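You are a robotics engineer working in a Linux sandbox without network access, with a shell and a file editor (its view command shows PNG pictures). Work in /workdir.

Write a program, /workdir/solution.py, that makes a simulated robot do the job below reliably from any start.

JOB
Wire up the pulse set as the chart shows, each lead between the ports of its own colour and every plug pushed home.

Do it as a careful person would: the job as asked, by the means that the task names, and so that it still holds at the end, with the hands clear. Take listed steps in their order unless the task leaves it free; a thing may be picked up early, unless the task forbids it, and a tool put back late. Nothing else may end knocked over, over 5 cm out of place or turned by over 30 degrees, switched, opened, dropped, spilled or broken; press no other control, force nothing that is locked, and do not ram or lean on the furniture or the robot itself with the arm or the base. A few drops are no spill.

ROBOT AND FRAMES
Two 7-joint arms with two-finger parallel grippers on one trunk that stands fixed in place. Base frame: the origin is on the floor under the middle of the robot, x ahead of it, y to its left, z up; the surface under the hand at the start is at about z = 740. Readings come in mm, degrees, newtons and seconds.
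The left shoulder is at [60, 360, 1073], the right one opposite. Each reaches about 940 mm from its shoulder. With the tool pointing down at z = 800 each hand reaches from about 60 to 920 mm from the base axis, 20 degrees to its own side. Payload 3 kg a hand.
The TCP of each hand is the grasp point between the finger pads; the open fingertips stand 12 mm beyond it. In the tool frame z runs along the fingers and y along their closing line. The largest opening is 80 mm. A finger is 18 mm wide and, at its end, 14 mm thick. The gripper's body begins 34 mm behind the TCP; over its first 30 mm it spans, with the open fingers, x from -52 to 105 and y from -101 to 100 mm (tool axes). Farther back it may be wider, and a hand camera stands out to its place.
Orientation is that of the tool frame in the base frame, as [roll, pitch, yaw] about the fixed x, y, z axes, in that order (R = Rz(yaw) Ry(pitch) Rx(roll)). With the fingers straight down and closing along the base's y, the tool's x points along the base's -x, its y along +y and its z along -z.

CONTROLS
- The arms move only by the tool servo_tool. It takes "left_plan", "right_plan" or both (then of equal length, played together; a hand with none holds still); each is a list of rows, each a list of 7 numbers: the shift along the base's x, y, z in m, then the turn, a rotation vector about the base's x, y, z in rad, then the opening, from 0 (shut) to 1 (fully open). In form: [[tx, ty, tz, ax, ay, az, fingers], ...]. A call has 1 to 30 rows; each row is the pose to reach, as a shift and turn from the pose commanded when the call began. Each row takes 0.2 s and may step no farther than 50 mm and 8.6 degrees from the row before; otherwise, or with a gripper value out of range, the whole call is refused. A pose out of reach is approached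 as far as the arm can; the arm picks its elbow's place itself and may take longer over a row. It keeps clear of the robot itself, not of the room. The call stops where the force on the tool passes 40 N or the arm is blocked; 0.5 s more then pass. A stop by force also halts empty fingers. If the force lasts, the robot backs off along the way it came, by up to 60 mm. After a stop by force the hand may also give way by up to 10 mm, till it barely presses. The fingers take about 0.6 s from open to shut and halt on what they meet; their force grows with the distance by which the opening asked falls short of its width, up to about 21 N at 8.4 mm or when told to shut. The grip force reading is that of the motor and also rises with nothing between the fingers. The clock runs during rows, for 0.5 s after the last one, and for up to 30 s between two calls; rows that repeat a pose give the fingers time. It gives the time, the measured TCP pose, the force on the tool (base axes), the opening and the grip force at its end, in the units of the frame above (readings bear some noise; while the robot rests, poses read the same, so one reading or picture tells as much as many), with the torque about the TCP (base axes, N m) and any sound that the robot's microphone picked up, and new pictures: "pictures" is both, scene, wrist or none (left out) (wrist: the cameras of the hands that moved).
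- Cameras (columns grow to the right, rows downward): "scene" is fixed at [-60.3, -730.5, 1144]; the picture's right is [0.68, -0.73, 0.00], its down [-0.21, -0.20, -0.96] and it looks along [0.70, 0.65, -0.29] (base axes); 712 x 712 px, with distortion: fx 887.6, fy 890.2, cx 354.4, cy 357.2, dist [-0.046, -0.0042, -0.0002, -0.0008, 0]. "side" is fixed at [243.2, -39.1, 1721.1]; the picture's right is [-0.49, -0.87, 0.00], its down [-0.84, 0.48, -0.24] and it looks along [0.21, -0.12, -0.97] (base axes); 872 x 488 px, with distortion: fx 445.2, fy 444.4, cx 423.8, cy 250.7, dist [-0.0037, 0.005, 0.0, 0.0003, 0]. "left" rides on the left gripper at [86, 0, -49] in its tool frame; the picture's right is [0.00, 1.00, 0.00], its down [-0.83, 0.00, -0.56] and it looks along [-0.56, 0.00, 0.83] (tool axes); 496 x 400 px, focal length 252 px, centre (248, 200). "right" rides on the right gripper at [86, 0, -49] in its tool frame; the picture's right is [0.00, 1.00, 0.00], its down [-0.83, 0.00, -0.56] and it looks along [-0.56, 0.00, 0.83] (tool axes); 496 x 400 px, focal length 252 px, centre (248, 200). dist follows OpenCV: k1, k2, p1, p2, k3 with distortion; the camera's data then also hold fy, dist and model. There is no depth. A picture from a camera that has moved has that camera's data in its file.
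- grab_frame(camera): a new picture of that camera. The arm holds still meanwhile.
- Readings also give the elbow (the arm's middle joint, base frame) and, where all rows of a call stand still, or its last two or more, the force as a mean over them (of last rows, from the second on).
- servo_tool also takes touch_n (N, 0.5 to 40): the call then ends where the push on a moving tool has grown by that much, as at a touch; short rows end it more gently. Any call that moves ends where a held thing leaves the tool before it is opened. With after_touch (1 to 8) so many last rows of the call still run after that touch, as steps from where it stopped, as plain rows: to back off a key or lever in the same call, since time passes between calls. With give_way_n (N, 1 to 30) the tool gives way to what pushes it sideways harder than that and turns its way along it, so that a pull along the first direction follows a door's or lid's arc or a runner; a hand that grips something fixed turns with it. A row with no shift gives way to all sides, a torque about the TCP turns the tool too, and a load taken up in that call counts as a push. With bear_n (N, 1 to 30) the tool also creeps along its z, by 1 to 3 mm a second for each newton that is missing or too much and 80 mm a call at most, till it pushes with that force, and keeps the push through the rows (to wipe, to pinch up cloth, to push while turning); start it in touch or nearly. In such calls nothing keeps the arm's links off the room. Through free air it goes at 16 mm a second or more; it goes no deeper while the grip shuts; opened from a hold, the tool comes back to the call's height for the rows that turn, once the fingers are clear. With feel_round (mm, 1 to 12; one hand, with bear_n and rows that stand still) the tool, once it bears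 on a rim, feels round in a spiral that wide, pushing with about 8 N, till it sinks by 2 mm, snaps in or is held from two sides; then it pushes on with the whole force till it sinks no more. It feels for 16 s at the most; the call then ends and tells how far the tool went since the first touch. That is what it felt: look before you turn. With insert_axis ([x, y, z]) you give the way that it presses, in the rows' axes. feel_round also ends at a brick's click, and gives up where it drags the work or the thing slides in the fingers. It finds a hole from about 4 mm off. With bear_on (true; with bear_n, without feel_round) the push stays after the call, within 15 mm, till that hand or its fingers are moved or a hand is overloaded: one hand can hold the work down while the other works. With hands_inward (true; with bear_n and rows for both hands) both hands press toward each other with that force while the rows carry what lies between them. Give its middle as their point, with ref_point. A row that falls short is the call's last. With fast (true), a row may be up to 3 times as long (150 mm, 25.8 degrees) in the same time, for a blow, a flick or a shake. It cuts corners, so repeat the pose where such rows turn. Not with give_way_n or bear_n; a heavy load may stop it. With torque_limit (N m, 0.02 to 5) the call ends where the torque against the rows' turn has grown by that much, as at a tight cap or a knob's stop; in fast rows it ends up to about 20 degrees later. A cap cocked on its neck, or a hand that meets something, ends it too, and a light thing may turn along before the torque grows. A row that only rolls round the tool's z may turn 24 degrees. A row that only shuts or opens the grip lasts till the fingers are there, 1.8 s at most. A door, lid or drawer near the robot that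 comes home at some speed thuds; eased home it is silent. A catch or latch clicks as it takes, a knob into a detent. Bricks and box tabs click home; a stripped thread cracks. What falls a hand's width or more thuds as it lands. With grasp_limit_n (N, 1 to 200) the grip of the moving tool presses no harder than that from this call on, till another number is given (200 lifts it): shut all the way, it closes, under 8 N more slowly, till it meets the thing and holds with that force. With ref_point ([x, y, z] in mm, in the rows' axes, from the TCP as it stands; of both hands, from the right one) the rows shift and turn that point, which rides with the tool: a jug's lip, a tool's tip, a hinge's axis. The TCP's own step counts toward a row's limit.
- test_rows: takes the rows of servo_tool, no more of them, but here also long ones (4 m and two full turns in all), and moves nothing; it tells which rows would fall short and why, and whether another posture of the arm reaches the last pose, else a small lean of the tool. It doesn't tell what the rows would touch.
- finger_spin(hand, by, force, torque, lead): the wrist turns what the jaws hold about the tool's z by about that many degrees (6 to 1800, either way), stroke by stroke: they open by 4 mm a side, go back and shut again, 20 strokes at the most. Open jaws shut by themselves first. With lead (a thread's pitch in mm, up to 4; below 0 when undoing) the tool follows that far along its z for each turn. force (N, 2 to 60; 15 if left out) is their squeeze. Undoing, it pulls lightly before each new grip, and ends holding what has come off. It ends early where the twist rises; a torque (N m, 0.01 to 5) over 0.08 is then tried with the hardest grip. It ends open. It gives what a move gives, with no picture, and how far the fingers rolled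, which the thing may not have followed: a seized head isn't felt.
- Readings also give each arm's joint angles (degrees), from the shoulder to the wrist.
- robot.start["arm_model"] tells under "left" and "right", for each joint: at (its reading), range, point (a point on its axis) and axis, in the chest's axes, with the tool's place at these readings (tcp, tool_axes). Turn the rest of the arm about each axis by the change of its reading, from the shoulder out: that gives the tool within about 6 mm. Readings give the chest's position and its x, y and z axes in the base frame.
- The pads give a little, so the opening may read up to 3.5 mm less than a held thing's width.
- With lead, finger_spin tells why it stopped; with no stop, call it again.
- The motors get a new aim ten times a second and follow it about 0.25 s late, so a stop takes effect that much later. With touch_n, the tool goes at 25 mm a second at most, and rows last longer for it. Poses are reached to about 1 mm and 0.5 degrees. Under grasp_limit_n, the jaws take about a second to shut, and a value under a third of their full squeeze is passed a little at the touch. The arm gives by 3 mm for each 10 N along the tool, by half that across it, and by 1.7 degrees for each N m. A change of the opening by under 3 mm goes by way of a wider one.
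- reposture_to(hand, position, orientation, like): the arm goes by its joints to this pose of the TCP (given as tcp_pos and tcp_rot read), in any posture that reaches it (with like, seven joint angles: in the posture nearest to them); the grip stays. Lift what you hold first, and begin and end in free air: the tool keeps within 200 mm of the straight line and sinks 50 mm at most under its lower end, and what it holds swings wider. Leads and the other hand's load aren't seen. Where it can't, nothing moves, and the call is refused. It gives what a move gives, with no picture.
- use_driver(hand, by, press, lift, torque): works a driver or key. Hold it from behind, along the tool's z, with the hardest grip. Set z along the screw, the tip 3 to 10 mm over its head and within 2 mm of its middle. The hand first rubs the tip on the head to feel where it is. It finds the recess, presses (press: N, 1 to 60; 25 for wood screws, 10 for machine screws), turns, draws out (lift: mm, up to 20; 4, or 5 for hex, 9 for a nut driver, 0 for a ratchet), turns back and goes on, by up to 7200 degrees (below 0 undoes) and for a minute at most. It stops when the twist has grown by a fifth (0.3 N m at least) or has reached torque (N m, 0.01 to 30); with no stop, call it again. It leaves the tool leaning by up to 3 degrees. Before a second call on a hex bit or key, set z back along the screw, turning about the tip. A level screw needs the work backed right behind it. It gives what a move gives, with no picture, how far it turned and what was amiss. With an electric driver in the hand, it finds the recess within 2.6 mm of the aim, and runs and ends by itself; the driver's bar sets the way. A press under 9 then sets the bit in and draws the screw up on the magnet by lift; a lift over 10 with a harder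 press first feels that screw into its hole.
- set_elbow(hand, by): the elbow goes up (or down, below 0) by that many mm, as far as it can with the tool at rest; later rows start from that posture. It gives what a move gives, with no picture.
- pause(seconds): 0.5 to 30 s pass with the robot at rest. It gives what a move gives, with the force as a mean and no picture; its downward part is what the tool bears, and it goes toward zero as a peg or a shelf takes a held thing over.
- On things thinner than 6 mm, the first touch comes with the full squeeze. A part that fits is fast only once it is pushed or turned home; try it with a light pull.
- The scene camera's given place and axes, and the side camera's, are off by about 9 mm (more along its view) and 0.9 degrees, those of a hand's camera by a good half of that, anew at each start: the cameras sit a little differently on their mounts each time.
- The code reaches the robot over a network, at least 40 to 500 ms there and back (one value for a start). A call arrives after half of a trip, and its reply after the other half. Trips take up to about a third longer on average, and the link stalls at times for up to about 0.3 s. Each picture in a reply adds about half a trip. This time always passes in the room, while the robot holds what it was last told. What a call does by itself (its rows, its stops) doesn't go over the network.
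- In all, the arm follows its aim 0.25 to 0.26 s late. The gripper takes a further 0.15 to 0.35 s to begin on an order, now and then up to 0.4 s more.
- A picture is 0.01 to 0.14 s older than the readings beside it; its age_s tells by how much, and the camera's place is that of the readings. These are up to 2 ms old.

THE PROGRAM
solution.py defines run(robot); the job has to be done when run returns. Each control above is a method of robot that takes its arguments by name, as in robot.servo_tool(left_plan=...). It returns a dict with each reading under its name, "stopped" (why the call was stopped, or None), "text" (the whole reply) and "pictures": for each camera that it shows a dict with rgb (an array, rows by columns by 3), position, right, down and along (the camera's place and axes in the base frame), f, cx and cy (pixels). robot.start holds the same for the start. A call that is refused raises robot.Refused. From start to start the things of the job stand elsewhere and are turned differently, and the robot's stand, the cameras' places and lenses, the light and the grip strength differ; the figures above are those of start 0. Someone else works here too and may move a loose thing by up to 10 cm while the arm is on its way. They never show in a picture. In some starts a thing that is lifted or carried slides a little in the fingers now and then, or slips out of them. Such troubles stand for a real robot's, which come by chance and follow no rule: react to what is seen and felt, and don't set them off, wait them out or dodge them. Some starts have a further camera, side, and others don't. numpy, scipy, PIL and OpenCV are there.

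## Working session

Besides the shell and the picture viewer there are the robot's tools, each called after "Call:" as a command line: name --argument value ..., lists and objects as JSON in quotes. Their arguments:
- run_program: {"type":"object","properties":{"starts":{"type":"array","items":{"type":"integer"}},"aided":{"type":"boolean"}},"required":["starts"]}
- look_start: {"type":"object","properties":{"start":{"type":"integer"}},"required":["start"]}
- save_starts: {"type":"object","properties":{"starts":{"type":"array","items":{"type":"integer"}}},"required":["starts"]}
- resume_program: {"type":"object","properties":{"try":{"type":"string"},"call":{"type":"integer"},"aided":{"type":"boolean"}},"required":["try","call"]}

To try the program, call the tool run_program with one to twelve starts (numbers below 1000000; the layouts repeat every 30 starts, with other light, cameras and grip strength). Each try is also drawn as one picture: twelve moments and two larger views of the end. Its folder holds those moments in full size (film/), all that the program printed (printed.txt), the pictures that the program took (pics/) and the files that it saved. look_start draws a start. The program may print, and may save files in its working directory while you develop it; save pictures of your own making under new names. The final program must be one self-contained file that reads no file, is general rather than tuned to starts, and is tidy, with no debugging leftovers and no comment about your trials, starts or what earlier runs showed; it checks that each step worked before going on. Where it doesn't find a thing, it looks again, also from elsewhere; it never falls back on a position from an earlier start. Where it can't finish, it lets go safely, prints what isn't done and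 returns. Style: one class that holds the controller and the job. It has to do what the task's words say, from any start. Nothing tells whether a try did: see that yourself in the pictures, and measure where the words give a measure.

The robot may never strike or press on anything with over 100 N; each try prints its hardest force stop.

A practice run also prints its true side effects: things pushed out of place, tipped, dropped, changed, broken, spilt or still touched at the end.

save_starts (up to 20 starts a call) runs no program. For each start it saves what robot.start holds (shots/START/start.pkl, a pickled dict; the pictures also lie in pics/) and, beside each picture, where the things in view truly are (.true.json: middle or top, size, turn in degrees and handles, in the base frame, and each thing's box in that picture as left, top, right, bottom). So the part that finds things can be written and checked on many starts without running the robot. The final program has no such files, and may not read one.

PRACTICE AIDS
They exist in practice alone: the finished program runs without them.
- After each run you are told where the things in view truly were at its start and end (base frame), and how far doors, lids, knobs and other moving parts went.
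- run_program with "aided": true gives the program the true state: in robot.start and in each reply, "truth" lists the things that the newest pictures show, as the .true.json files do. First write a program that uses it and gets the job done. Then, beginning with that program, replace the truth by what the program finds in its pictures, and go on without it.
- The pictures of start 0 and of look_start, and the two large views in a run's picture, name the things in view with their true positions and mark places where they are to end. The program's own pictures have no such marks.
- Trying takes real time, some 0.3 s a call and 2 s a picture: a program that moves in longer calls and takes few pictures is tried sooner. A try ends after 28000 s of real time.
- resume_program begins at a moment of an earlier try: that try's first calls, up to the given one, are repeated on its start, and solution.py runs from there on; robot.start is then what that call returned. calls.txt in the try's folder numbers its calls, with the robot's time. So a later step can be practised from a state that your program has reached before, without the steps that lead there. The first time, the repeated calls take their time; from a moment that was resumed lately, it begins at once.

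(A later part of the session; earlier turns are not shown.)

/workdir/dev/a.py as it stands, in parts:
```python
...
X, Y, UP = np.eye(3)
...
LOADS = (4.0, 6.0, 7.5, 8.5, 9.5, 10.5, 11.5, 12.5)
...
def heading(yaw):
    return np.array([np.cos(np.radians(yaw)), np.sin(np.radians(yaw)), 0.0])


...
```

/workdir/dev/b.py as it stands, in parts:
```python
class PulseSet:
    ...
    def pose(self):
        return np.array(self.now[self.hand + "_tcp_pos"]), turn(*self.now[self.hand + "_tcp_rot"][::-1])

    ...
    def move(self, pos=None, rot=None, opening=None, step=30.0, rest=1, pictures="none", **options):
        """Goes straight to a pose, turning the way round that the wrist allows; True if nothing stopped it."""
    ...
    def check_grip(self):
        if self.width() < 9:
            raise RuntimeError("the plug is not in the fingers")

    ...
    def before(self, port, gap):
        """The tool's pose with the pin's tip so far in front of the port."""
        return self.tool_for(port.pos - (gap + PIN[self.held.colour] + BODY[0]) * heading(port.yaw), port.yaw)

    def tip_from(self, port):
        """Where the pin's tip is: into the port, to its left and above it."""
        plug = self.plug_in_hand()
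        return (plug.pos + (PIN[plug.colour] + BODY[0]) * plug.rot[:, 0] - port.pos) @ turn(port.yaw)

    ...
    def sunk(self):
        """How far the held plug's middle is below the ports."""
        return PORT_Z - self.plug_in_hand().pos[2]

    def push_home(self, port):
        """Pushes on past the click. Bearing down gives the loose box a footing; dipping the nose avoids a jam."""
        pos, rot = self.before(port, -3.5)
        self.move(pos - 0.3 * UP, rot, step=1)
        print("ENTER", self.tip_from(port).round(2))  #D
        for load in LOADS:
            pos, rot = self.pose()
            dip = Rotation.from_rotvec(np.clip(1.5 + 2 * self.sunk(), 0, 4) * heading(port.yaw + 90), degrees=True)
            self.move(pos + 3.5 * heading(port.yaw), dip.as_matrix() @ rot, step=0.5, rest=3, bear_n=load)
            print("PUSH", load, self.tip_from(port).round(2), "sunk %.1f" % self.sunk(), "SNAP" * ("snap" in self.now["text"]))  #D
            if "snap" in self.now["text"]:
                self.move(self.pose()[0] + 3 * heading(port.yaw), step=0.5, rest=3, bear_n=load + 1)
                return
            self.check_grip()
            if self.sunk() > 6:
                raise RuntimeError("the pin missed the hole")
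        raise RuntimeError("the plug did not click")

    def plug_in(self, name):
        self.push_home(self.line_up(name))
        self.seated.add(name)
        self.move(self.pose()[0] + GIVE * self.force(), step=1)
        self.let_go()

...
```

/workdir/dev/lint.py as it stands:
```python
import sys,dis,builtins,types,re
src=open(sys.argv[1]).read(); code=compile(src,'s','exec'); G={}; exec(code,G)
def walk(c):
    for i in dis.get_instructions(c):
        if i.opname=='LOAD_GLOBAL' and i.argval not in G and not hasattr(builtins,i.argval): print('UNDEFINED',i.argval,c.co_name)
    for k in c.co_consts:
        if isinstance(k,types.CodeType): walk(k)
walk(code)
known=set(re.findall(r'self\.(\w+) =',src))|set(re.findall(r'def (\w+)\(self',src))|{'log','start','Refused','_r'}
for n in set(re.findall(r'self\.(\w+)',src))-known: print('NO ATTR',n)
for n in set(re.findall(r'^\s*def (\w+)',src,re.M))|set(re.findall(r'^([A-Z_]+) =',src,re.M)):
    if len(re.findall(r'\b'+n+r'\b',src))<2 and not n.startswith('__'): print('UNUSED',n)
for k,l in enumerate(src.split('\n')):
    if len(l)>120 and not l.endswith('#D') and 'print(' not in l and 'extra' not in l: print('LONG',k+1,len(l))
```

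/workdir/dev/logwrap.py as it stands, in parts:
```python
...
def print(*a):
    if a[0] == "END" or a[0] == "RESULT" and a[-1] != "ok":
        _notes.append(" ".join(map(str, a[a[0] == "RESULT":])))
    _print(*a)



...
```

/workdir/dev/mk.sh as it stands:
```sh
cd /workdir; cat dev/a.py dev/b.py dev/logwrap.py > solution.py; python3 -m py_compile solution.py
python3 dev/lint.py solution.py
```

View /workdir/dev/m.png

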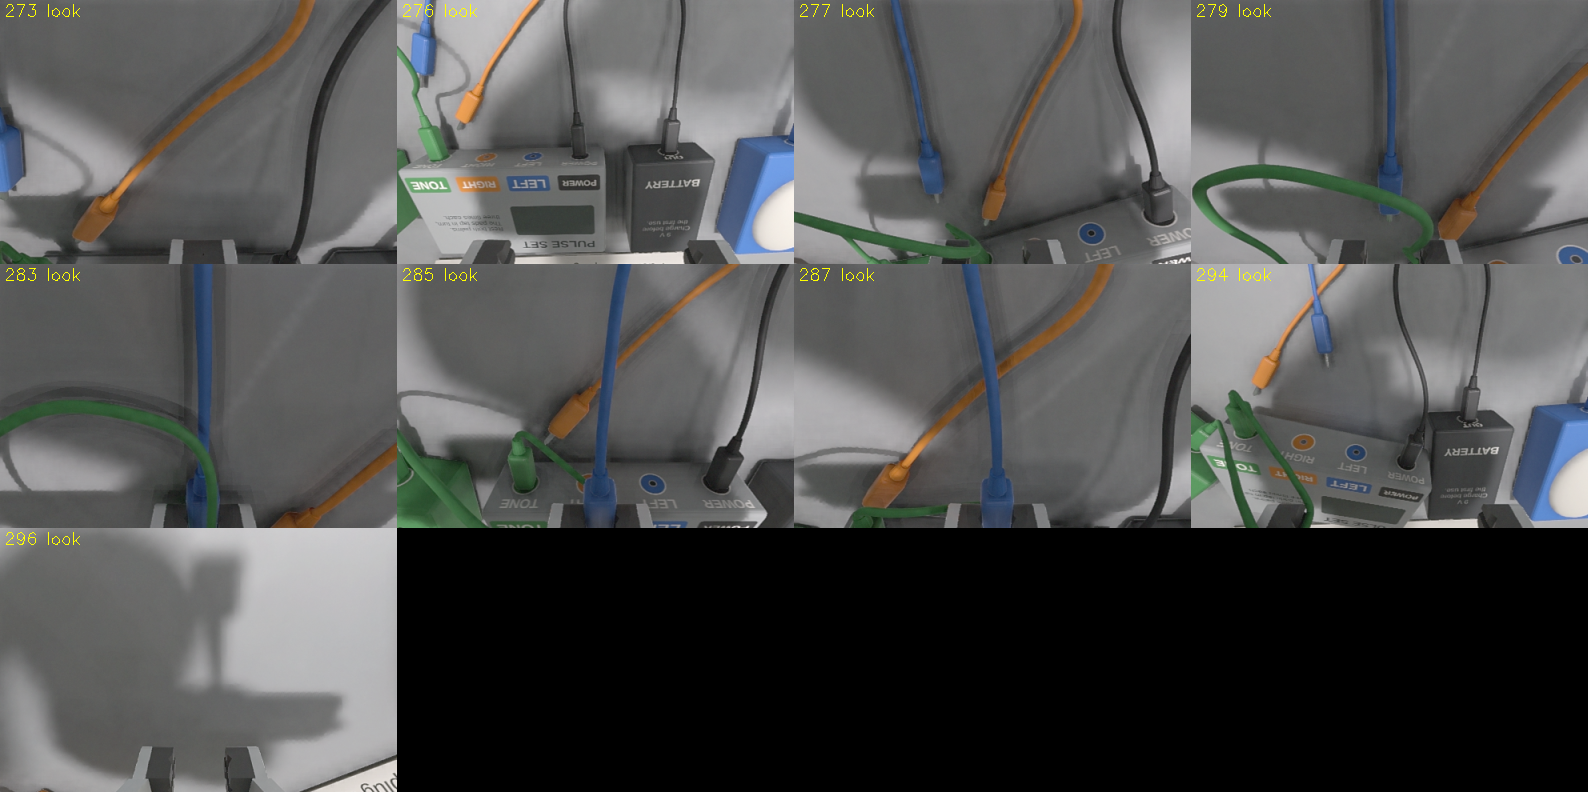

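```bash
cd /workdir/dev; for r in 0 7; do grep -B3 'passed its limit' ../runs/030_start$r/printed.txt | grep -v 'stops so far.*N.\]$' | cut -c1-170; done; python3 - <<'E'
b=open('b.py').read()
def sub(s,old,new):
    assert s.count(old)==1,(s.count(old),old)
    return s.replace(old,new)
i=b.index('    def push_home'); j=b.index('    def plug_in(')
b=b[:i]+'''    def push_home(self, port):
        """Pushes on past the click. Bearing down gives the loose box a footing; dipping the nose avoids a jam."""
        pos, level = self.before(port, -3.5)
        self.move(pos - 0.3 * UP, level, step=1)
        print("ENTER", self.tip_from(port).round(2))  #D
        dipped = 0.0
        for load in LOADS:
            self.check_grip()
            pos, rot = self.pose()
            dip = np.clip(1.5 + 2 * self.sunk(), 0, min(4, 6 - dipped))
            dipped += dip
            rot = Rotation.from_rotvec(dip * heading(port.yaw + 90), degrees=True).as_matrix() @ rot
            self.move(pos + 3.5 * heading(port.yaw), rot, step=0.5, rest=3, bear_n=load)
            print("PUSH", load, self.tip_from(port).round(2), "sunk %.1f dipped %.1f" % (self.sunk(), dipped), "SNAP" * ("snap" in self.now["text"]))  #D
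            if "snap" in self.now["text"]:
                self.move(self.pose()[0] + 3 * heading(port.yaw), step=0.5, rest=3, bear_n=load + 1)
                return
            if self.sunk() > 5:
                raise RuntimeError("the pin missed the hole")
        raise RuntimeError("the plug did not click")

'''+b[j:]
open('b.py','w').write(b)
E
sh mk.sh; for r in 0 1 7 2 3 8; do echo "== $r"; grep -E '^(PUSH|RESULT)' ../runs/030_start$r/printed.txt | awk '/INJECT/{f=$0;s=""} /^PUSH/{match($0,/sunk [-0-9.]+/); s=s" "substr($0,RSTART+5,RLENGTH-5)} /^RESULT \(/{if((f!=""||$0!~/ ok$/)&&s!="")print f,"|",$0,"|",s; f="";s=""}' | sed 's/RESULT //g'; done
```

```text
   #193 push_home>move>move 517.9 r [635.0, -140.8, 775.2] [179.5, -19.3, -177.7] F [-15.44, -0.8, 17.46] o 12.6 {'bear_n': 11.5}
PUSH 11.5 [ 22.09   2.35 -11.11] sunk -0.4 
   #194 push_home>move>move 519.9 r [637.0, -140.0, 775.7] [179.2, -20.1, -177.8] F [-3.6, 0.5, 4.0] o 12.6 {'bear_n': 12.5}
        ! ['stops so far: 1, the hardest at 40 N', 'stopped in row 8 (right hand): the force on the tool passed its limit at 40 N (the readings are from after the stop); 
--
PUSH 11.5 [23.65  0.39 -7.01] sunk 0.7 
   #368 push_home>move>move 891.7 r [637.7, -398.0, 775.4] [-179.9, -8.5, 175.6] F [-0.3, 0.5, -0.3] o 12.2 {'bear_n': 12.5}
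        ! ['stops so far: 2, the hardest at 40 N', 'stopped in row 2 (right hand): the force on the tool passed its limit at 40 N (the readings are from after the stop); 
   #199 push_home>move>move 498.6 r [660.9, -40.7, 774.5] [-179.3, -21.1, -177.6] F [-17.12, -2.5, 20.06] o 12.2 {'bear_n': 11.5}
PUSH 11.5 [ 19.16   1.21 -14.06] sunk 1.8 
   #200 push_home>move>move 500.2 r [663.2, -40.6, 775.1] [-179.0, -22.6, -177.9] F [-5.7, -1.2, 3.7] o 12.2 {'bear_n': 12.5}
        ! ['stops so far: 1, the hardest at 40 N', 'stopped in row 5 (right hand): the force on the tool passed its limit at 40 N (the readings are from after the stop); 
== 0
INJECT ('slide', 0, 3.5, 0) | ('green', 'box') ok |  -1.8 -1.7 -1.8 -1.8 -1.6 -1.7
INJECT ('slide', 0, 0, 10) | ('orange', 'controller') the plug did not click |  2.2 0.3 0.7 2.0 2.9 1.3 -0.4 -1.0
INJECT drop_line | ('orange', 'box') the plug is not in the fingers |  11.3
INJECT ('plug', 70, -70) | ('orange', 'controller') ok |  -0.5 -0.7
INJECT deaf | ('orange', 'box') the plug did not click |  0.4 -1.2 -0.4 -0.4 1.0 0.9 0.7 0.7
== 1
INJECT ('slide', 0, 3.5, 0) | ('orange', 'box') the pin missed the hole |  9.1
INJECT drop_line | ('orange', 'box') the plug is not in the fingers |  11.1
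INJECT ('plug', 70, -70) | ('orange', 'box') ok |  -0.7 -0.6 -0.8 -0.5
INJECT deaf | ('black', 'controller') the plug did not click |  -0.4 -0.8 -0.5 -0.5 -0.6 -0.8 -0.7 -0.7
 | ('black', 'controller') the pin missed the hole |  10.3
== 7
INJECT ('slide', 0, 3.5, 0) | ('green', 'box') the pin missed the hole |  8.3
INJECT ('slide', 0, 0, 10) | ('blue', 'controller') the plug did not click |  5.0 3.9 3.6 4.6 5.0 3.6 1.8 1.0
INJECT drop_line | ('black', 'box') the plug is not in the fingers |  11.7
INJECT deaf | ('green', 'box') the plug did not click |  1.1 -0.4 0.6 0.8 1.6 0.6 -0.5 -0.8
 | ('green', 'box') the plug did not click |  -0.8 -0.4 0.9 1.7 2.5 2.6 1.0 -0.4
== 2
INJECT ('slide', -4, 0, 0) | ('black', 'box') ok |  0.6 -0.3
INJECT ('slide', 0, 0, -10) | ('green', 'box') the pin missed the hole |  7.5
INJECT ('port', -60, 80) | ('green', 'controller') the plug did not click |  -1.0 0.1 0.3 1.7 1.7 1.0 -0.5 -0.9
INJECT drop_line | ('blue', 'controller') the plug is not in the fingers |  10.3
INJECT ('side', 4) | ('green', 'box') the pin missed the hole |  10.3
== 3
INJECT ('slide', -4, 0, 0) | ('blue', 'box') ok |  -1.3 -1.0
INJECT ('slide', 0, 0, -10) | ('green', 'box') the pin missed the hole |  9.0
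INJECT ('port', -60, 80) | ('black', 'box') ok |  -0.3 -0.5
INJECT drop_line | ('orange', 'controller') the plug is not in the fingers |  11.4
INJECT ('side', 4) | ('orange', 'controller') ok |  -0.7 -0.8 -0.5
== 8
INJECT ('slide', -4, 0, 0) | ('black', 'controller') ok |  -0.9 -0.5
INJECT ('slide', 0, 0, -10) | ('blue', 'box') the pin missed the hole |  6.1
INJECT ('port', -60, 80) | ('green', 'controller') ok |  -0.7 -0.8 -0.4
INJECT drop_line | ('orange', 'controller') the plug is not in the fingers |  11.0
```

Call:
run_program --starts '[38,64,131,253,1009,2026,5021,90002]'

```text
start 38: the program ran to its end; ended at 586 s after 229 calls; force stops 0; side effects: none; picture: runs/031_start38/film.png
truly, at the start (base frame, mm): black lead middle [434.0, 152.0, 743.0]; black plug middle [520.0, 95.0, 746.0], turned -97.0 degrees; black plug middle [531.0, 188.0, 746.0], turned -97.0 degrees; blue lead middle [324.0, 129.0, 743.0]; blue plug middle [464.0, -5.0, 746.0], turned -92.0 degrees; blue plug middle [480.0, 244.0, 746.0], turned -94.0 degrees; orange lead middle [371.0, -76.0, 742.0]; orange plug middle [560.0, -34.0, 746.0], turned -118.0 degrees; orange plug middle [444.0, -254.0, 746.0], turned -118.0 degrees; green lead middle [440.0, -162.0, 743.0]; green plug middle [520.0, -93.0, 746.0], turned -76.0 degrees; green plug middle [543.0, -184.0, 746.0], turned -76.0 degrees; blue palm pad middle [667.0, 265.0, 770.0], turned -85.0 degrees; orange palm pad middle [660.0, -289.0, 770.0], turned -96.0 degrees; battery pack middle [675.0, 144.0, 763.0], turned -87.0 degrees; tone speaker middle [659.0, -179.0, 765.0], turned -98.0 degrees
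truly, at the end (base frame, mm): black lead middle [512.0, 93.0, 753.0]; black plug middle [605.0, 55.0, 765.0], turned -88.0 degrees; black plug middle [601.0, 140.0, 766.0], turned -87.0 degrees; blue lead middle [452.0, 121.0, 749.0]; blue plug middle [609.0, 9.0, 766.0], turned -88.0 degrees; blue plug middle [589.0, 259.0, 766.0], turned -85.0 degrees; orange lead middle [514.0, -98.0, 755.0]; orange plug middle [610.0, -37.0, 766.0], turned -88.0 degrees; orange plug middle [584.0, -282.0, 766.0], turned -96.0 degrees; green lead middle [514.0, -121.0, 753.0]; green plug middle [612.0, -83.0, 766.0], turned -88.0 degrees; green plug middle [604.0, -171.0, 766.0], turned -98.0 degrees; red peg middle [370.0, 463.0, 761.0], turned 90.0 degrees; purple peg middle [370.0, 499.0, 761.0], turned 90.0 degrees; white peg middle [370.0, 427.0, 761.0], turned 90.0 degrees; bear arm middle [443.0, 450.0, 748.0], turned -86.0 degrees
                                                                                                                                                                                                                                                                                                                                                                                                                                                                                                                                                                                                                                                                                                                                                                                                                                                                                                                                                                                                                                                                                                                                                                                                                                                                                                                                                                                                                                                                                                               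                                                                                                                                                                                                                                                                                                                                                                                                                                                                                                                                                                                                                                                                                                                                                                                                                                                                                                                                                                                                                                                                            
END 8 0

start 64: the program ran to its end; ended at 695 s after 244 calls; force stops 0; side effects: none; picture: runs/031_start64/film.png
truly, at the start (base frame, mm): black lead middle [363.0, 151.0, 743.0]; black plug middle [453.0, 101.0, 746.0], turned -92.0 degrees; black plug middle [457.0, 194.0, 746.0], turned -92.0 degrees; blue lead middle [317.0, 129.0, 743.0]; blue plug middle [495.0, 57.0, 746.0], turned -79.0 degrees; blue plug middle [421.0, 293.0, 746.0], turned -72.0 degrees; orange lead middle [313.0, -100.0, 743.0]; orange plug middle [473.0, 4.0, 746.0], turned -94.0 degrees; orange plug middle [447.0, -242.0, 746.0], turned -97.0 degrees; green lead middle [299.0, 23.0, 745.0]; green plug middle [391.0, 71.0, 746.0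], turned -92.0 degrees; green plug middle [396.0, -23.0, 746.0], turned -90.0 degrees; blue palm pad middle [615.0, 302.0, 770.0], turned -90.0 degrees; orange palm pad middle [654.0, -255.0, 770.0], turned -96.0 degrees; battery pack middle [589.0, 197.0, 763.0], turned -80.0 degrees; tone speaker middle [618.0, -135.0, 765.0], turned -94.0 degrees
truly, at the end (base frame, mm): black lead middle [440.0, 129.0, 754.0]; black plug middle [545.0, 99.0, 766.0], turned -94.0 degrees; black plug middle [515.0, 183.0, 766.0], turned -80.0 degrees; blue lead middle [395.0, 158.0, 749.0]; blue plug middle [543.0, 53.0, 766.0], turned -95.0 degrees; blue plug middle [537.0, 303.0, 766.0], turned -90.0 degrees; orange lead middle [417.0, -98.0, 749.0]; orange plug middle [538.0, 7.0, 766.0], turned -96.0 degrees; orange plug middle [579.0, -247.0, 766.0], turned -96.0 degrees; green lead middle [455.0, -88.0, 753.0]; green plug middle [534.0, -38.0, 766.0], turned -95.0 degrees; green plug middle [562.0, -132.0, 766.0], turned -94.0 degrees; bear arm middle [393.0, 500.0, 748.0], turned -86.0 degrees; white peg middle [320.0, 477.0, 761.0], turned 90.0 degrees; red peg middle [320.0, 513.0, 761.0], turned 90.0 degrees; yellow peg middle [320.0, 441.0, 761.0], turned 90.0 degrees
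                                                                                                                                                                                                                                                                                                                                                                                                                                                                                                                                                                                                                                                                                                                                                                                                                                                                                                                                                                                                                                                                                                                                                                                                                                                                                                                                                                                                                                                                                                                                                                                                                                                                                                                                                                                                                                                                                                                                                                                                                                                                                                                                                                                                                                                                                                                                                                                                                                                                                                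                                            
('blue', 'controller') the plug was hemmed in; END 8 1

start 131: the program ran to its end; ended at 807 s after 282 calls; force stops 0; side effects: none; picture: runs/031_start131/film.png
truly, at the start (base frame, mm): black lead middle [493.0, 50.0, 743.0]; black plug middle [595.0, 36.0, 746.0], turned -71.0 degrees; black plug middle [565.0, 124.0, 746.0], turned -71.0 degrees; blue lead middle [382.0, 54.0, 742.0]; blue plug middle [555.0, -33.0, 746.0], turned -77.0 degrees; blue plug middle [498.0, 209.0, 746.0], turned -77.0 degrees; orange lead middle [373.0, -265.0, 742.0]; orange plug middle [455.0, -90.0, 746.0], turned -65.0 degrees; orange plug middle [559.0, -316.0, 746.0], turned -65.0 degrees; green lead middle [470.0, -160.0, 743.0]; green plug middle [573.0, -136.0, 746.0], turned -103.0 degrees; green plug middle [552.0, -227.0, 746.0], turned -103.0 degrees; battery pack middle [724.0, 102.0, 763.0], turned -87.0 degrees; blue palm pad middle [764.0, 226.0, 770.0], turned -76.0 degrees; pulse controller middle [724.0, -59.0, 765.0], turned -84.0 degrees; bear body middle [608.0, 404.0, 754.0], turned -82.0 degrees
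truly, at the end (base frame, mm): black lead middle [566.0, 39.0, 753.0]; black plug middle [662.0, 0.0, 766.0], turned -81.0 degrees; black plug middle [650.0, 97.0, 766.0], turned -87.0 degrees; blue lead middle [533.0, 75.0, 749.0]; blue plug middle [671.0, -45.0, 766.0], turned -81.0 degrees; blue plug middle [690.0, 206.0, 766.0], turned -76.0 degrees; orange lead middle [515.0, -215.0, 749.0]; orange plug middle [678.0, -90.0, 766.0], turned -82.0 degrees; orange plug middle [650.0, -341.0, 766.0], turned -97.0 degrees; green lead middle [578.0, -171.0, 754.0]; green plug middle [685.0, -136.0, 766.0], turned -82.0 degrees; green plug middle [658.0, -213.0, 766.0], turned -93.0 degrees; purple peg middle [420.0, 449.0, 761.0], turned 90.0 degrees; green peg middle [380.0, 449.0, 761.0], turned 90.0 degrees; red peg middle [420.0, 413.0, 761.0], turned 90.0 degrees; pink peg middle [380.0, 413.0, 761.0], turned 90.0 degrees
                                                                                                                                                                                                                                                                                                                                                                                                                                                                                                                                                                                                                                                                                                                                                                                                                                                                                                                                                                                                                                                                                                                                                                                                                                                                                                                                                                                                                                                                                                               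                                                                                                                                                                                                                                                                                                                                                                                                                                                                                                                                                                                                                                                                                                                                                                                                                                                                                                                                                                                                                            
('green', 'controller') the plug did not click; END 8 1

start 253: the program ran to its end; ended at 570 s after 228 calls; force stops 0; side effects: none; picture: runs/031_start253/film.png
truly, at the start (base frame, mm): black lead middle [498.0, 109.0, 743.0]; black plug middle [591.0, 64.0, 746.0], turned -89.0 degrees; black plug middle [589.0, 157.0, 746.0], turned -89.0 degrees; blue lead middle [444.0, 157.0, 742.0]; blue plug middle [579.0, 18.0, 746.0], turned -96.0 degrees; blue plug middle [605.0, 266.0, 746.0], turned -96.0 degrees; orange lead middle [371.0, -118.0, 742.0]; orange plug middle [550.0, -45.0, 746.0], turned -108.0 degrees; orange plug middle [474.0, -282.0, 746.0], turned -108.0 degrees; green lead middle [503.0, -99.0, 743.0]; green plug middle [608.0, -112.0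, 746.0], turned -123.0 degrees; green plug middle [557.0, -190.0, 746.0], turned -123.0 degrees; blue palm pad middle [720.0, 247.0, 770.0], turned -85.0 degrees; battery pack middle [709.0, 136.0, 763.0], turned -86.0 degrees; orange palm pad middle [757.0, -302.0, 770.0], turned -96.0 degrees; tone speaker middle [740.0, -189.0, 765.0], turned -105.0 degrees
truly, at the end (base frame, mm): black lead middle [560.0, 81.0, 754.0]; black plug middle [665.0, 50.0, 766.0], turned -93.0 degrees; black plug middle [635.0, 131.0, 766.0], turned -86.0 degrees; blue lead middle [505.0, 132.0, 749.0]; blue plug middle [664.0, 4.0, 766.0], turned -94.0 degrees; blue plug middle [642.0, 242.0, 766.0], turned -86.0 degrees; orange lead middle [523.0, -160.0, 749.0]; orange plug middle [661.0, -42.0, 766.0], turned -94.0 degrees; orange plug middle [680.0, -293.0, 766.0], turned -97.0 degrees; green lead middle [580.0, -128.0, 754.0]; green plug middle [658.0, -87.0, 766.0], turned -94.0 degrees; green plug middle [688.0, -173.0, 766.0], turned -105.0 degrees; red peg middle [420.0, 463.0, 761.0], turned 90.0 degrees; purple peg middle [420.0, 499.0, 761.0], turned 90.0 degrees; pink peg middle [380.0, 463.0, 761.0], turned 90.0 degrees; green peg middle [380.0, 499.0, 761.0], turned 90.0 degrees
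                                                                                                                                                                                                                                                                                                                                                                                                                                                                                                                                                                                                                                                                                                                                                                                                                                                                                                                                                                                                                                                                                                                                                                                                                                                                                                                                                                                                                                                                                                                                                                                                                                                                                                                                                                                                                                                                                                                                                                                                                                                                                                                                                                                                                                                                                                                                                                                                                                                                                                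                                                                                           
END 8 0

start 1009: the program ran to its end; ended at 641 s after 239 calls; force stops 0; side effects: none; picture: runs/031_start1009/film.png
truly, at the start (base frame, mm): black lead middle [314.0, 133.0, 743.0]; black plug middle [399.0, 74.0, 746.0], turned -98.0 degrees; black plug middle [411.0, 166.0, 746.0], turned -98.0 degrees; blue lead middle [323.0, 149.0, 742.0]; blue plug middle [496.0, 62.0, 746.0], turned -77.0 degrees; blue plug middle [438.0, 304.0, 746.0], turned -77.0 degrees; orange lead middle [294.0, -120.0, 742.0]; orange plug middle [420.0, 26.0, 746.0], turned -81.0 degrees; orange plug middle [460.0, -219.0, 746.0], turned -81.0 degrees; green lead middle [381.0, -71.0, 743.0]; green plug middle [486.0, -57.0, 746.0], turned -109.0 degrees; green plug middle [456.0, -145.0, 746.0], turned -109.0 degrees; blue palm pad middle [660.0, 331.0, 770.0], turned -67.0 degrees; battery pack middle [600.0, 197.0, 763.0], turned -90.0 degrees; orange palm pad middle [626.0, -242.0, 770.0], turned -92.0 degrees; tone speaker middle [637.0, -132.0, 765.0], turned -108.0 degrees
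truly, at the end (base frame, mm): black lead middle [437.0, 148.0, 754.0]; black plug middle [530.0, 101.0, 766.0], turned -90.0 degrees; black plug middle [526.0, 197.0, 766.0], turned -90.0 degrees; blue lead middle [416.0, 166.0, 749.0]; blue plug middle [532.0, 55.0, 766.0], turned -90.0 degrees; blue plug middle [592.0, 301.0, 766.0], turned -67.0 degrees; orange lead middle [392.0, -117.0, 749.0]; orange plug middle [532.0, 9.0, 766.0], turned -90.0 degrees; orange plug middle [549.0, -240.0, 766.0], turned -92.0 degrees; green lead middle [466.0, -81.0, 754.0]; green plug middle [532.0, -37.0, 766.0], turned -90.0 degrees; green plug middle [581.0, -114.0, 766.0], turned -108.0 degrees; bear arm middle [393.0, 500.0, 748.0], turned -86.0 degrees; white peg middle [320.0, 477.0, 761.0], turned 90.0 degrees; red peg middle [320.0, 513.0, 761.0], turned 90.0 degrees; yellow peg middle [320.0, 441.0, 761.0], turned 90.0 degrees
                                                                                                                                                                                                                                                                                                                                                                                                                                                                                                                                                                                                                                                                                                                                                                                                                                                                                                                                                                                                                                                                                                                                                                                                                                                                                                                                                                                                                                                                                                             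                                                                                                                                                                                                                                                                                                                                                                                                                                                                                                                                                                                                                                                                                                                                                                                                                                                                                                                                                                                                             
('orange', 'controller') something lay on the plug or beside it; END 8 1

start 2026: the program ran to its end; ended at 823 s after 328 calls; force stops 0; side effects: none; picture: runs/031_start2026/film.png
truly, at the start (base frame, mm): black lead middle [471.0, 117.0, 743.0]; black plug middle [572.0, 135.0, 746.0], turned -53.0 degrees; black plug middle [516.0, 210.0, 746.0], turned -53.0 degrees; blue lead middle [391.0, 162.0, 742.0]; blue plug middle [566.0, 79.0, 746.0], turned -76.0 degrees; blue plug middle [504.0, 320.0, 746.0], turned -76.0 degrees; orange lead middle [403.0, -140.0, 742.0]; orange plug middle [505.0, 24.0, 746.0], turned -72.0 degrees; orange plug middle [582.0, -213.0, 746.0], turned -72.0 degrees; green lead middle [499.0, -82.0, 743.0]; green plug middle [596.0, -41.0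, 746.0], turned -93.0 degrees; green plug middle [591.0, -134.0, 746.0], turned -93.0 degrees; battery pack middle [682.0, 188.0, 763.0], turned -87.0 degrees; orange palm pad middle [733.0, -229.0, 770.0], turned -89.0 degrees; tone speaker middle [695.0, -132.0, 765.0], turned -90.0 degrees; yellow peg middle [420.0, 441.0, 761.0], turned 90.0 degrees
truly, at the end (base frame, mm): black lead middle [585.0, 124.0, 754.0]; black plug middle [719.0, 105.0, 766.0], turned -105.0 degrees; black plug middle [607.0, 183.0, 766.0], turned -87.0 degrees; blue lead middle [566.0, 191.0, 748.0]; blue plug middle [708.0, 61.0, 766.0], turned -107.0 degrees; blue plug middle [723.0, 298.0, 766.0], turned -85.0 degrees; orange lead middle [531.0, -99.0, 749.0]; orange plug middle [694.0, 17.0, 766.0], turned -107.0 degrees; orange plug middle [657.0, -230.0, 766.0], turned -89.0 degrees; green lead middle [572.0, -61.0, 753.0]; green plug middle [681.0, -27.0, 766.0], turned -107.0 degrees; green plug middle [642.0, -132.0, 766.0], turned -90.0 degrees; white peg middle [420.0, 477.0, 761.0], turned 90.0 degrees; red peg middle [420.0, 513.0, 761.0], turned 90.0 degrees; yellow peg middle [420.0, 441.0, 761.0], turned 90.0 degrees; orange peg middle [380.0, 477.0, 761.0], turned 90.0 degrees
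                                                                                                                                                                                                                                                                                                                                                                                                                                                                                                                                                                                                                                                                                                                                                                                                                                                                                                                                                                                                                                                                                                                                                                                                                                                                                                                                                                                                                                                                                                                                                                                                                                                                                                                                                                                                                                                                                                                                                                                                                                                                                                                                                                                                                                                                                                                                                                                                                                           
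('black', 'controller') the plug did not click; ('black', 'controller') the plug was hemmed in; ('black', 'controller') the plug did not click; END 8 3

start 5021: the program ran to its end; ended at 626 s after 236 calls; force stops 0; side effects: none; picture: runs/031_start5021/film.png
truly, at the start (base frame, mm): black lead middle [493.0, 51.0, 743.0]; black plug middle [595.0, 36.0, 746.0], turned -71.0 degrees; black plug middle [565.0, 124.0, 746.0], turned -71.0 degrees; blue lead middle [382.0, 54.0, 742.0]; blue plug middle [555.0, -33.0, 746.0], turned -77.0 degrees; blue plug middle [498.0, 209.0, 746.0], turned -77.0 degrees; orange lead middle [373.0, -264.0, 742.0]; orange plug middle [455.0, -89.0, 746.0], turned -65.0 degrees; orange plug middle [559.0, -315.0, 746.0], turned -65.0 degrees; green lead middle [470.0, -160.0, 743.0]; green plug middle [573.0, -136.0, 746.0], turned -103.0 degrees; green plug middle [552.0, -227.0, 746.0], turned -103.0 degrees; battery pack middle [724.0, 102.0, 763.0], turned -87.0 degrees; blue palm pad middle [764.0, 226.0, 770.0], turned -76.0 degrees; bear body middle [608.0, 404.0, 754.0], turned -82.0 degrees; tone speaker middle [714.0, -216.0, 765.0], turned -93.0 degrees
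truly, at the end (base frame, mm): black lead middle [560.0, 44.0, 754.0]; black plug middle [650.0, 3.0, 766.0], turned -83.0 degrees; black plug middle [650.0, 97.0, 766.0], turned -87.0 degrees; blue lead middle [524.0, 78.0, 749.0]; blue plug middle [657.0, -42.0, 766.0], turned -84.0 degrees; blue plug middle [688.0, 207.0, 766.0], turned -76.0 degrees; orange lead middle [506.0, -213.0, 749.0]; orange plug middle [662.0, -88.0, 766.0], turned -84.0 degrees; orange plug middle [649.0, -340.0, 766.0], turned -97.0 degrees; green lead middle [567.0, -173.0, 753.0]; green plug middle [666.0, -133.0, 766.0], turned -85.0 degrees; green plug middle [656.0, -213.0, 766.0], turned -93.0 degrees; purple peg middle [420.0, 449.0, 761.0], turned 90.0 degrees; green peg middle [380.0, 449.0, 761.0], turned 90.0 degrees; red peg middle [420.0, 413.0, 761.0], turned 90.0 degrees; pink peg middle [380.0, 413.0, 761.0], turned 90.0 degrees
                                                                                                                                                                                                                                                                                                                                                                                                                                                                                                                                                                                                                                                                                                                                                                                                                                                                                                                                                                                                                                                                                                                                                                                                                                                                                                                                                                                                                                                                                                               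                                                                                                                                                                                                                                                                                                                                                                                                                                                                                                                                                                                                                                                                                                                                                                                                                                                                                                                                                                                                                                                                            
END 8 0

start 90002: the program ran to its end; ended at 749 s after 240 calls; force stops 0; side effects: none; picture: runs/031_start90002/film.png
truly, at the start (base frame, mm): black lead middle [489.0, 41.0, 743.0]; black plug middle [586.0, 6.0, 746.0], turned -83.0 degrees; black plug middle [575.0, 98.0, 746.0], turned -83.0 degrees; blue lead middle [412.0, 74.0, 741.0]; blue plug middle [541.0, -69.0, 746.0], turned -98.0 degrees; blue plug middle [575.0, 177.0, 746.0], turned -98.0 degrees; orange lead middle [466.0, -211.0, 742.0]; orange plug middle [631.0, -89.0, 746.0], turned -99.0 degrees; orange plug middle [593.0, -335.0, 746.0], turned -99.0 degrees; green lead middle [519.0, -234.0, 743.0]; green plug middle [577.0, -146.0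, 746.0], turned -60.0 degrees; green plug middle [624.0, -226.0, 746.0], turned -60.0 degrees; blue palm pad middle [752.0, 211.0, 770.0], turned -69.0 degrees; battery pack middle [750.0, 84.0, 763.0], turned -91.0 degrees; bear body middle [658.0, 404.0, 754.0], turned -82.0 degrees; yellow peg middle [470.0, 341.0, 761.0], turned 90.0 degrees
truly, at the end (base frame, mm): black lead middle [586.0, 43.0, 753.0]; black plug middle [678.0, -5.0, 766.0], turned -94.0 degrees; black plug middle [676.0, 86.0, 766.0], turned -92.0 degrees; blue lead middle [529.0, 57.0, 749.0]; blue plug middle [677.0, -51.0, 766.0], turned -94.0 degrees; blue plug middle [680.0, 182.0, 766.0], turned -69.0 degrees; orange lead middle [533.0, -234.0, 749.0]; orange plug middle [674.0, -97.0, 766.0], turned -94.0 degrees; orange plug middle [683.0, -346.0, 766.0], turned -88.0 degrees; green lead middle [593.0, -189.0, 753.0]; green plug middle [670.0, -143.0, 766.0], turned -94.0 degrees; green plug middle [701.0, -228.0, 766.0], turned -95.0 degrees; green peg middle [430.0, 449.0, 761.0], turned 90.0 degrees; purple peg middle [470.0, 449.0, 761.0], turned 90.0 degrees; pink peg middle [430.0, 413.0, 761.0], turned 90.0 degrees; red peg middle [470.0, 413.0, 761.0], turned 90.0 degrees
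                                                                                                                                                                                                                                                                                                                                                                                                                                                                                                                                                                                                                                                                                                                                                                                                                                                                                                                                                                                                                                                                                                                                                                                                                                                                                                                                                                                                                                                                                                                                                                                                                                                                                                                                                                                                                                                                                                                                                                                                                                                                                                                                                                                                                                                                                                                                                                                                                                                                                                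                                                                                           
END 8 0
```

```bash
cd /workdir; ls; ls dev; wc -l dev/a.py dev/b.py; ls -d */031* 2>/dev/null
```

```text
__pycache__
dev
pics
runs
shots
solution.py
start0
a.py
a_025.py
an.py
an1.py
an2.py
an3.py
an4.py
an5.py
an6.py
an7.py
an8.py
b.py
b_017.py
b_025.py
base.py
e0.py
faults.py
geo.py
j1.py
lay.py
lay0.png
lay1.png
ld.py
lint.py
logwrap.py
m.png
mk.sh
mkf.sh
mont.py
ov.py
ov_scene0.png
ov_scene1.png
ov_side0.png
ov_side1.png
p1.py
p2.py
p3.py
solution_017.py
summ.py
t_b2.py
t_b3.py
t_b4.py
t_black.py
t_cal.py
t_close.py
t_feat.py
t_feat2.py
t_full.py
t_plug.py
t_port.py
t_ring.py
t_ring2.py
v1.py
v2.py
z.png
z.py
z2.py
  390 dev/a.py
  468 dev/b.py
  858 total
runs/031_start1009
runs/031_start131
runs/031_start2026
runs/031_start253
runs/031_start38
runs/031_start5021
runs/031_start64
runs/031_start90002
```

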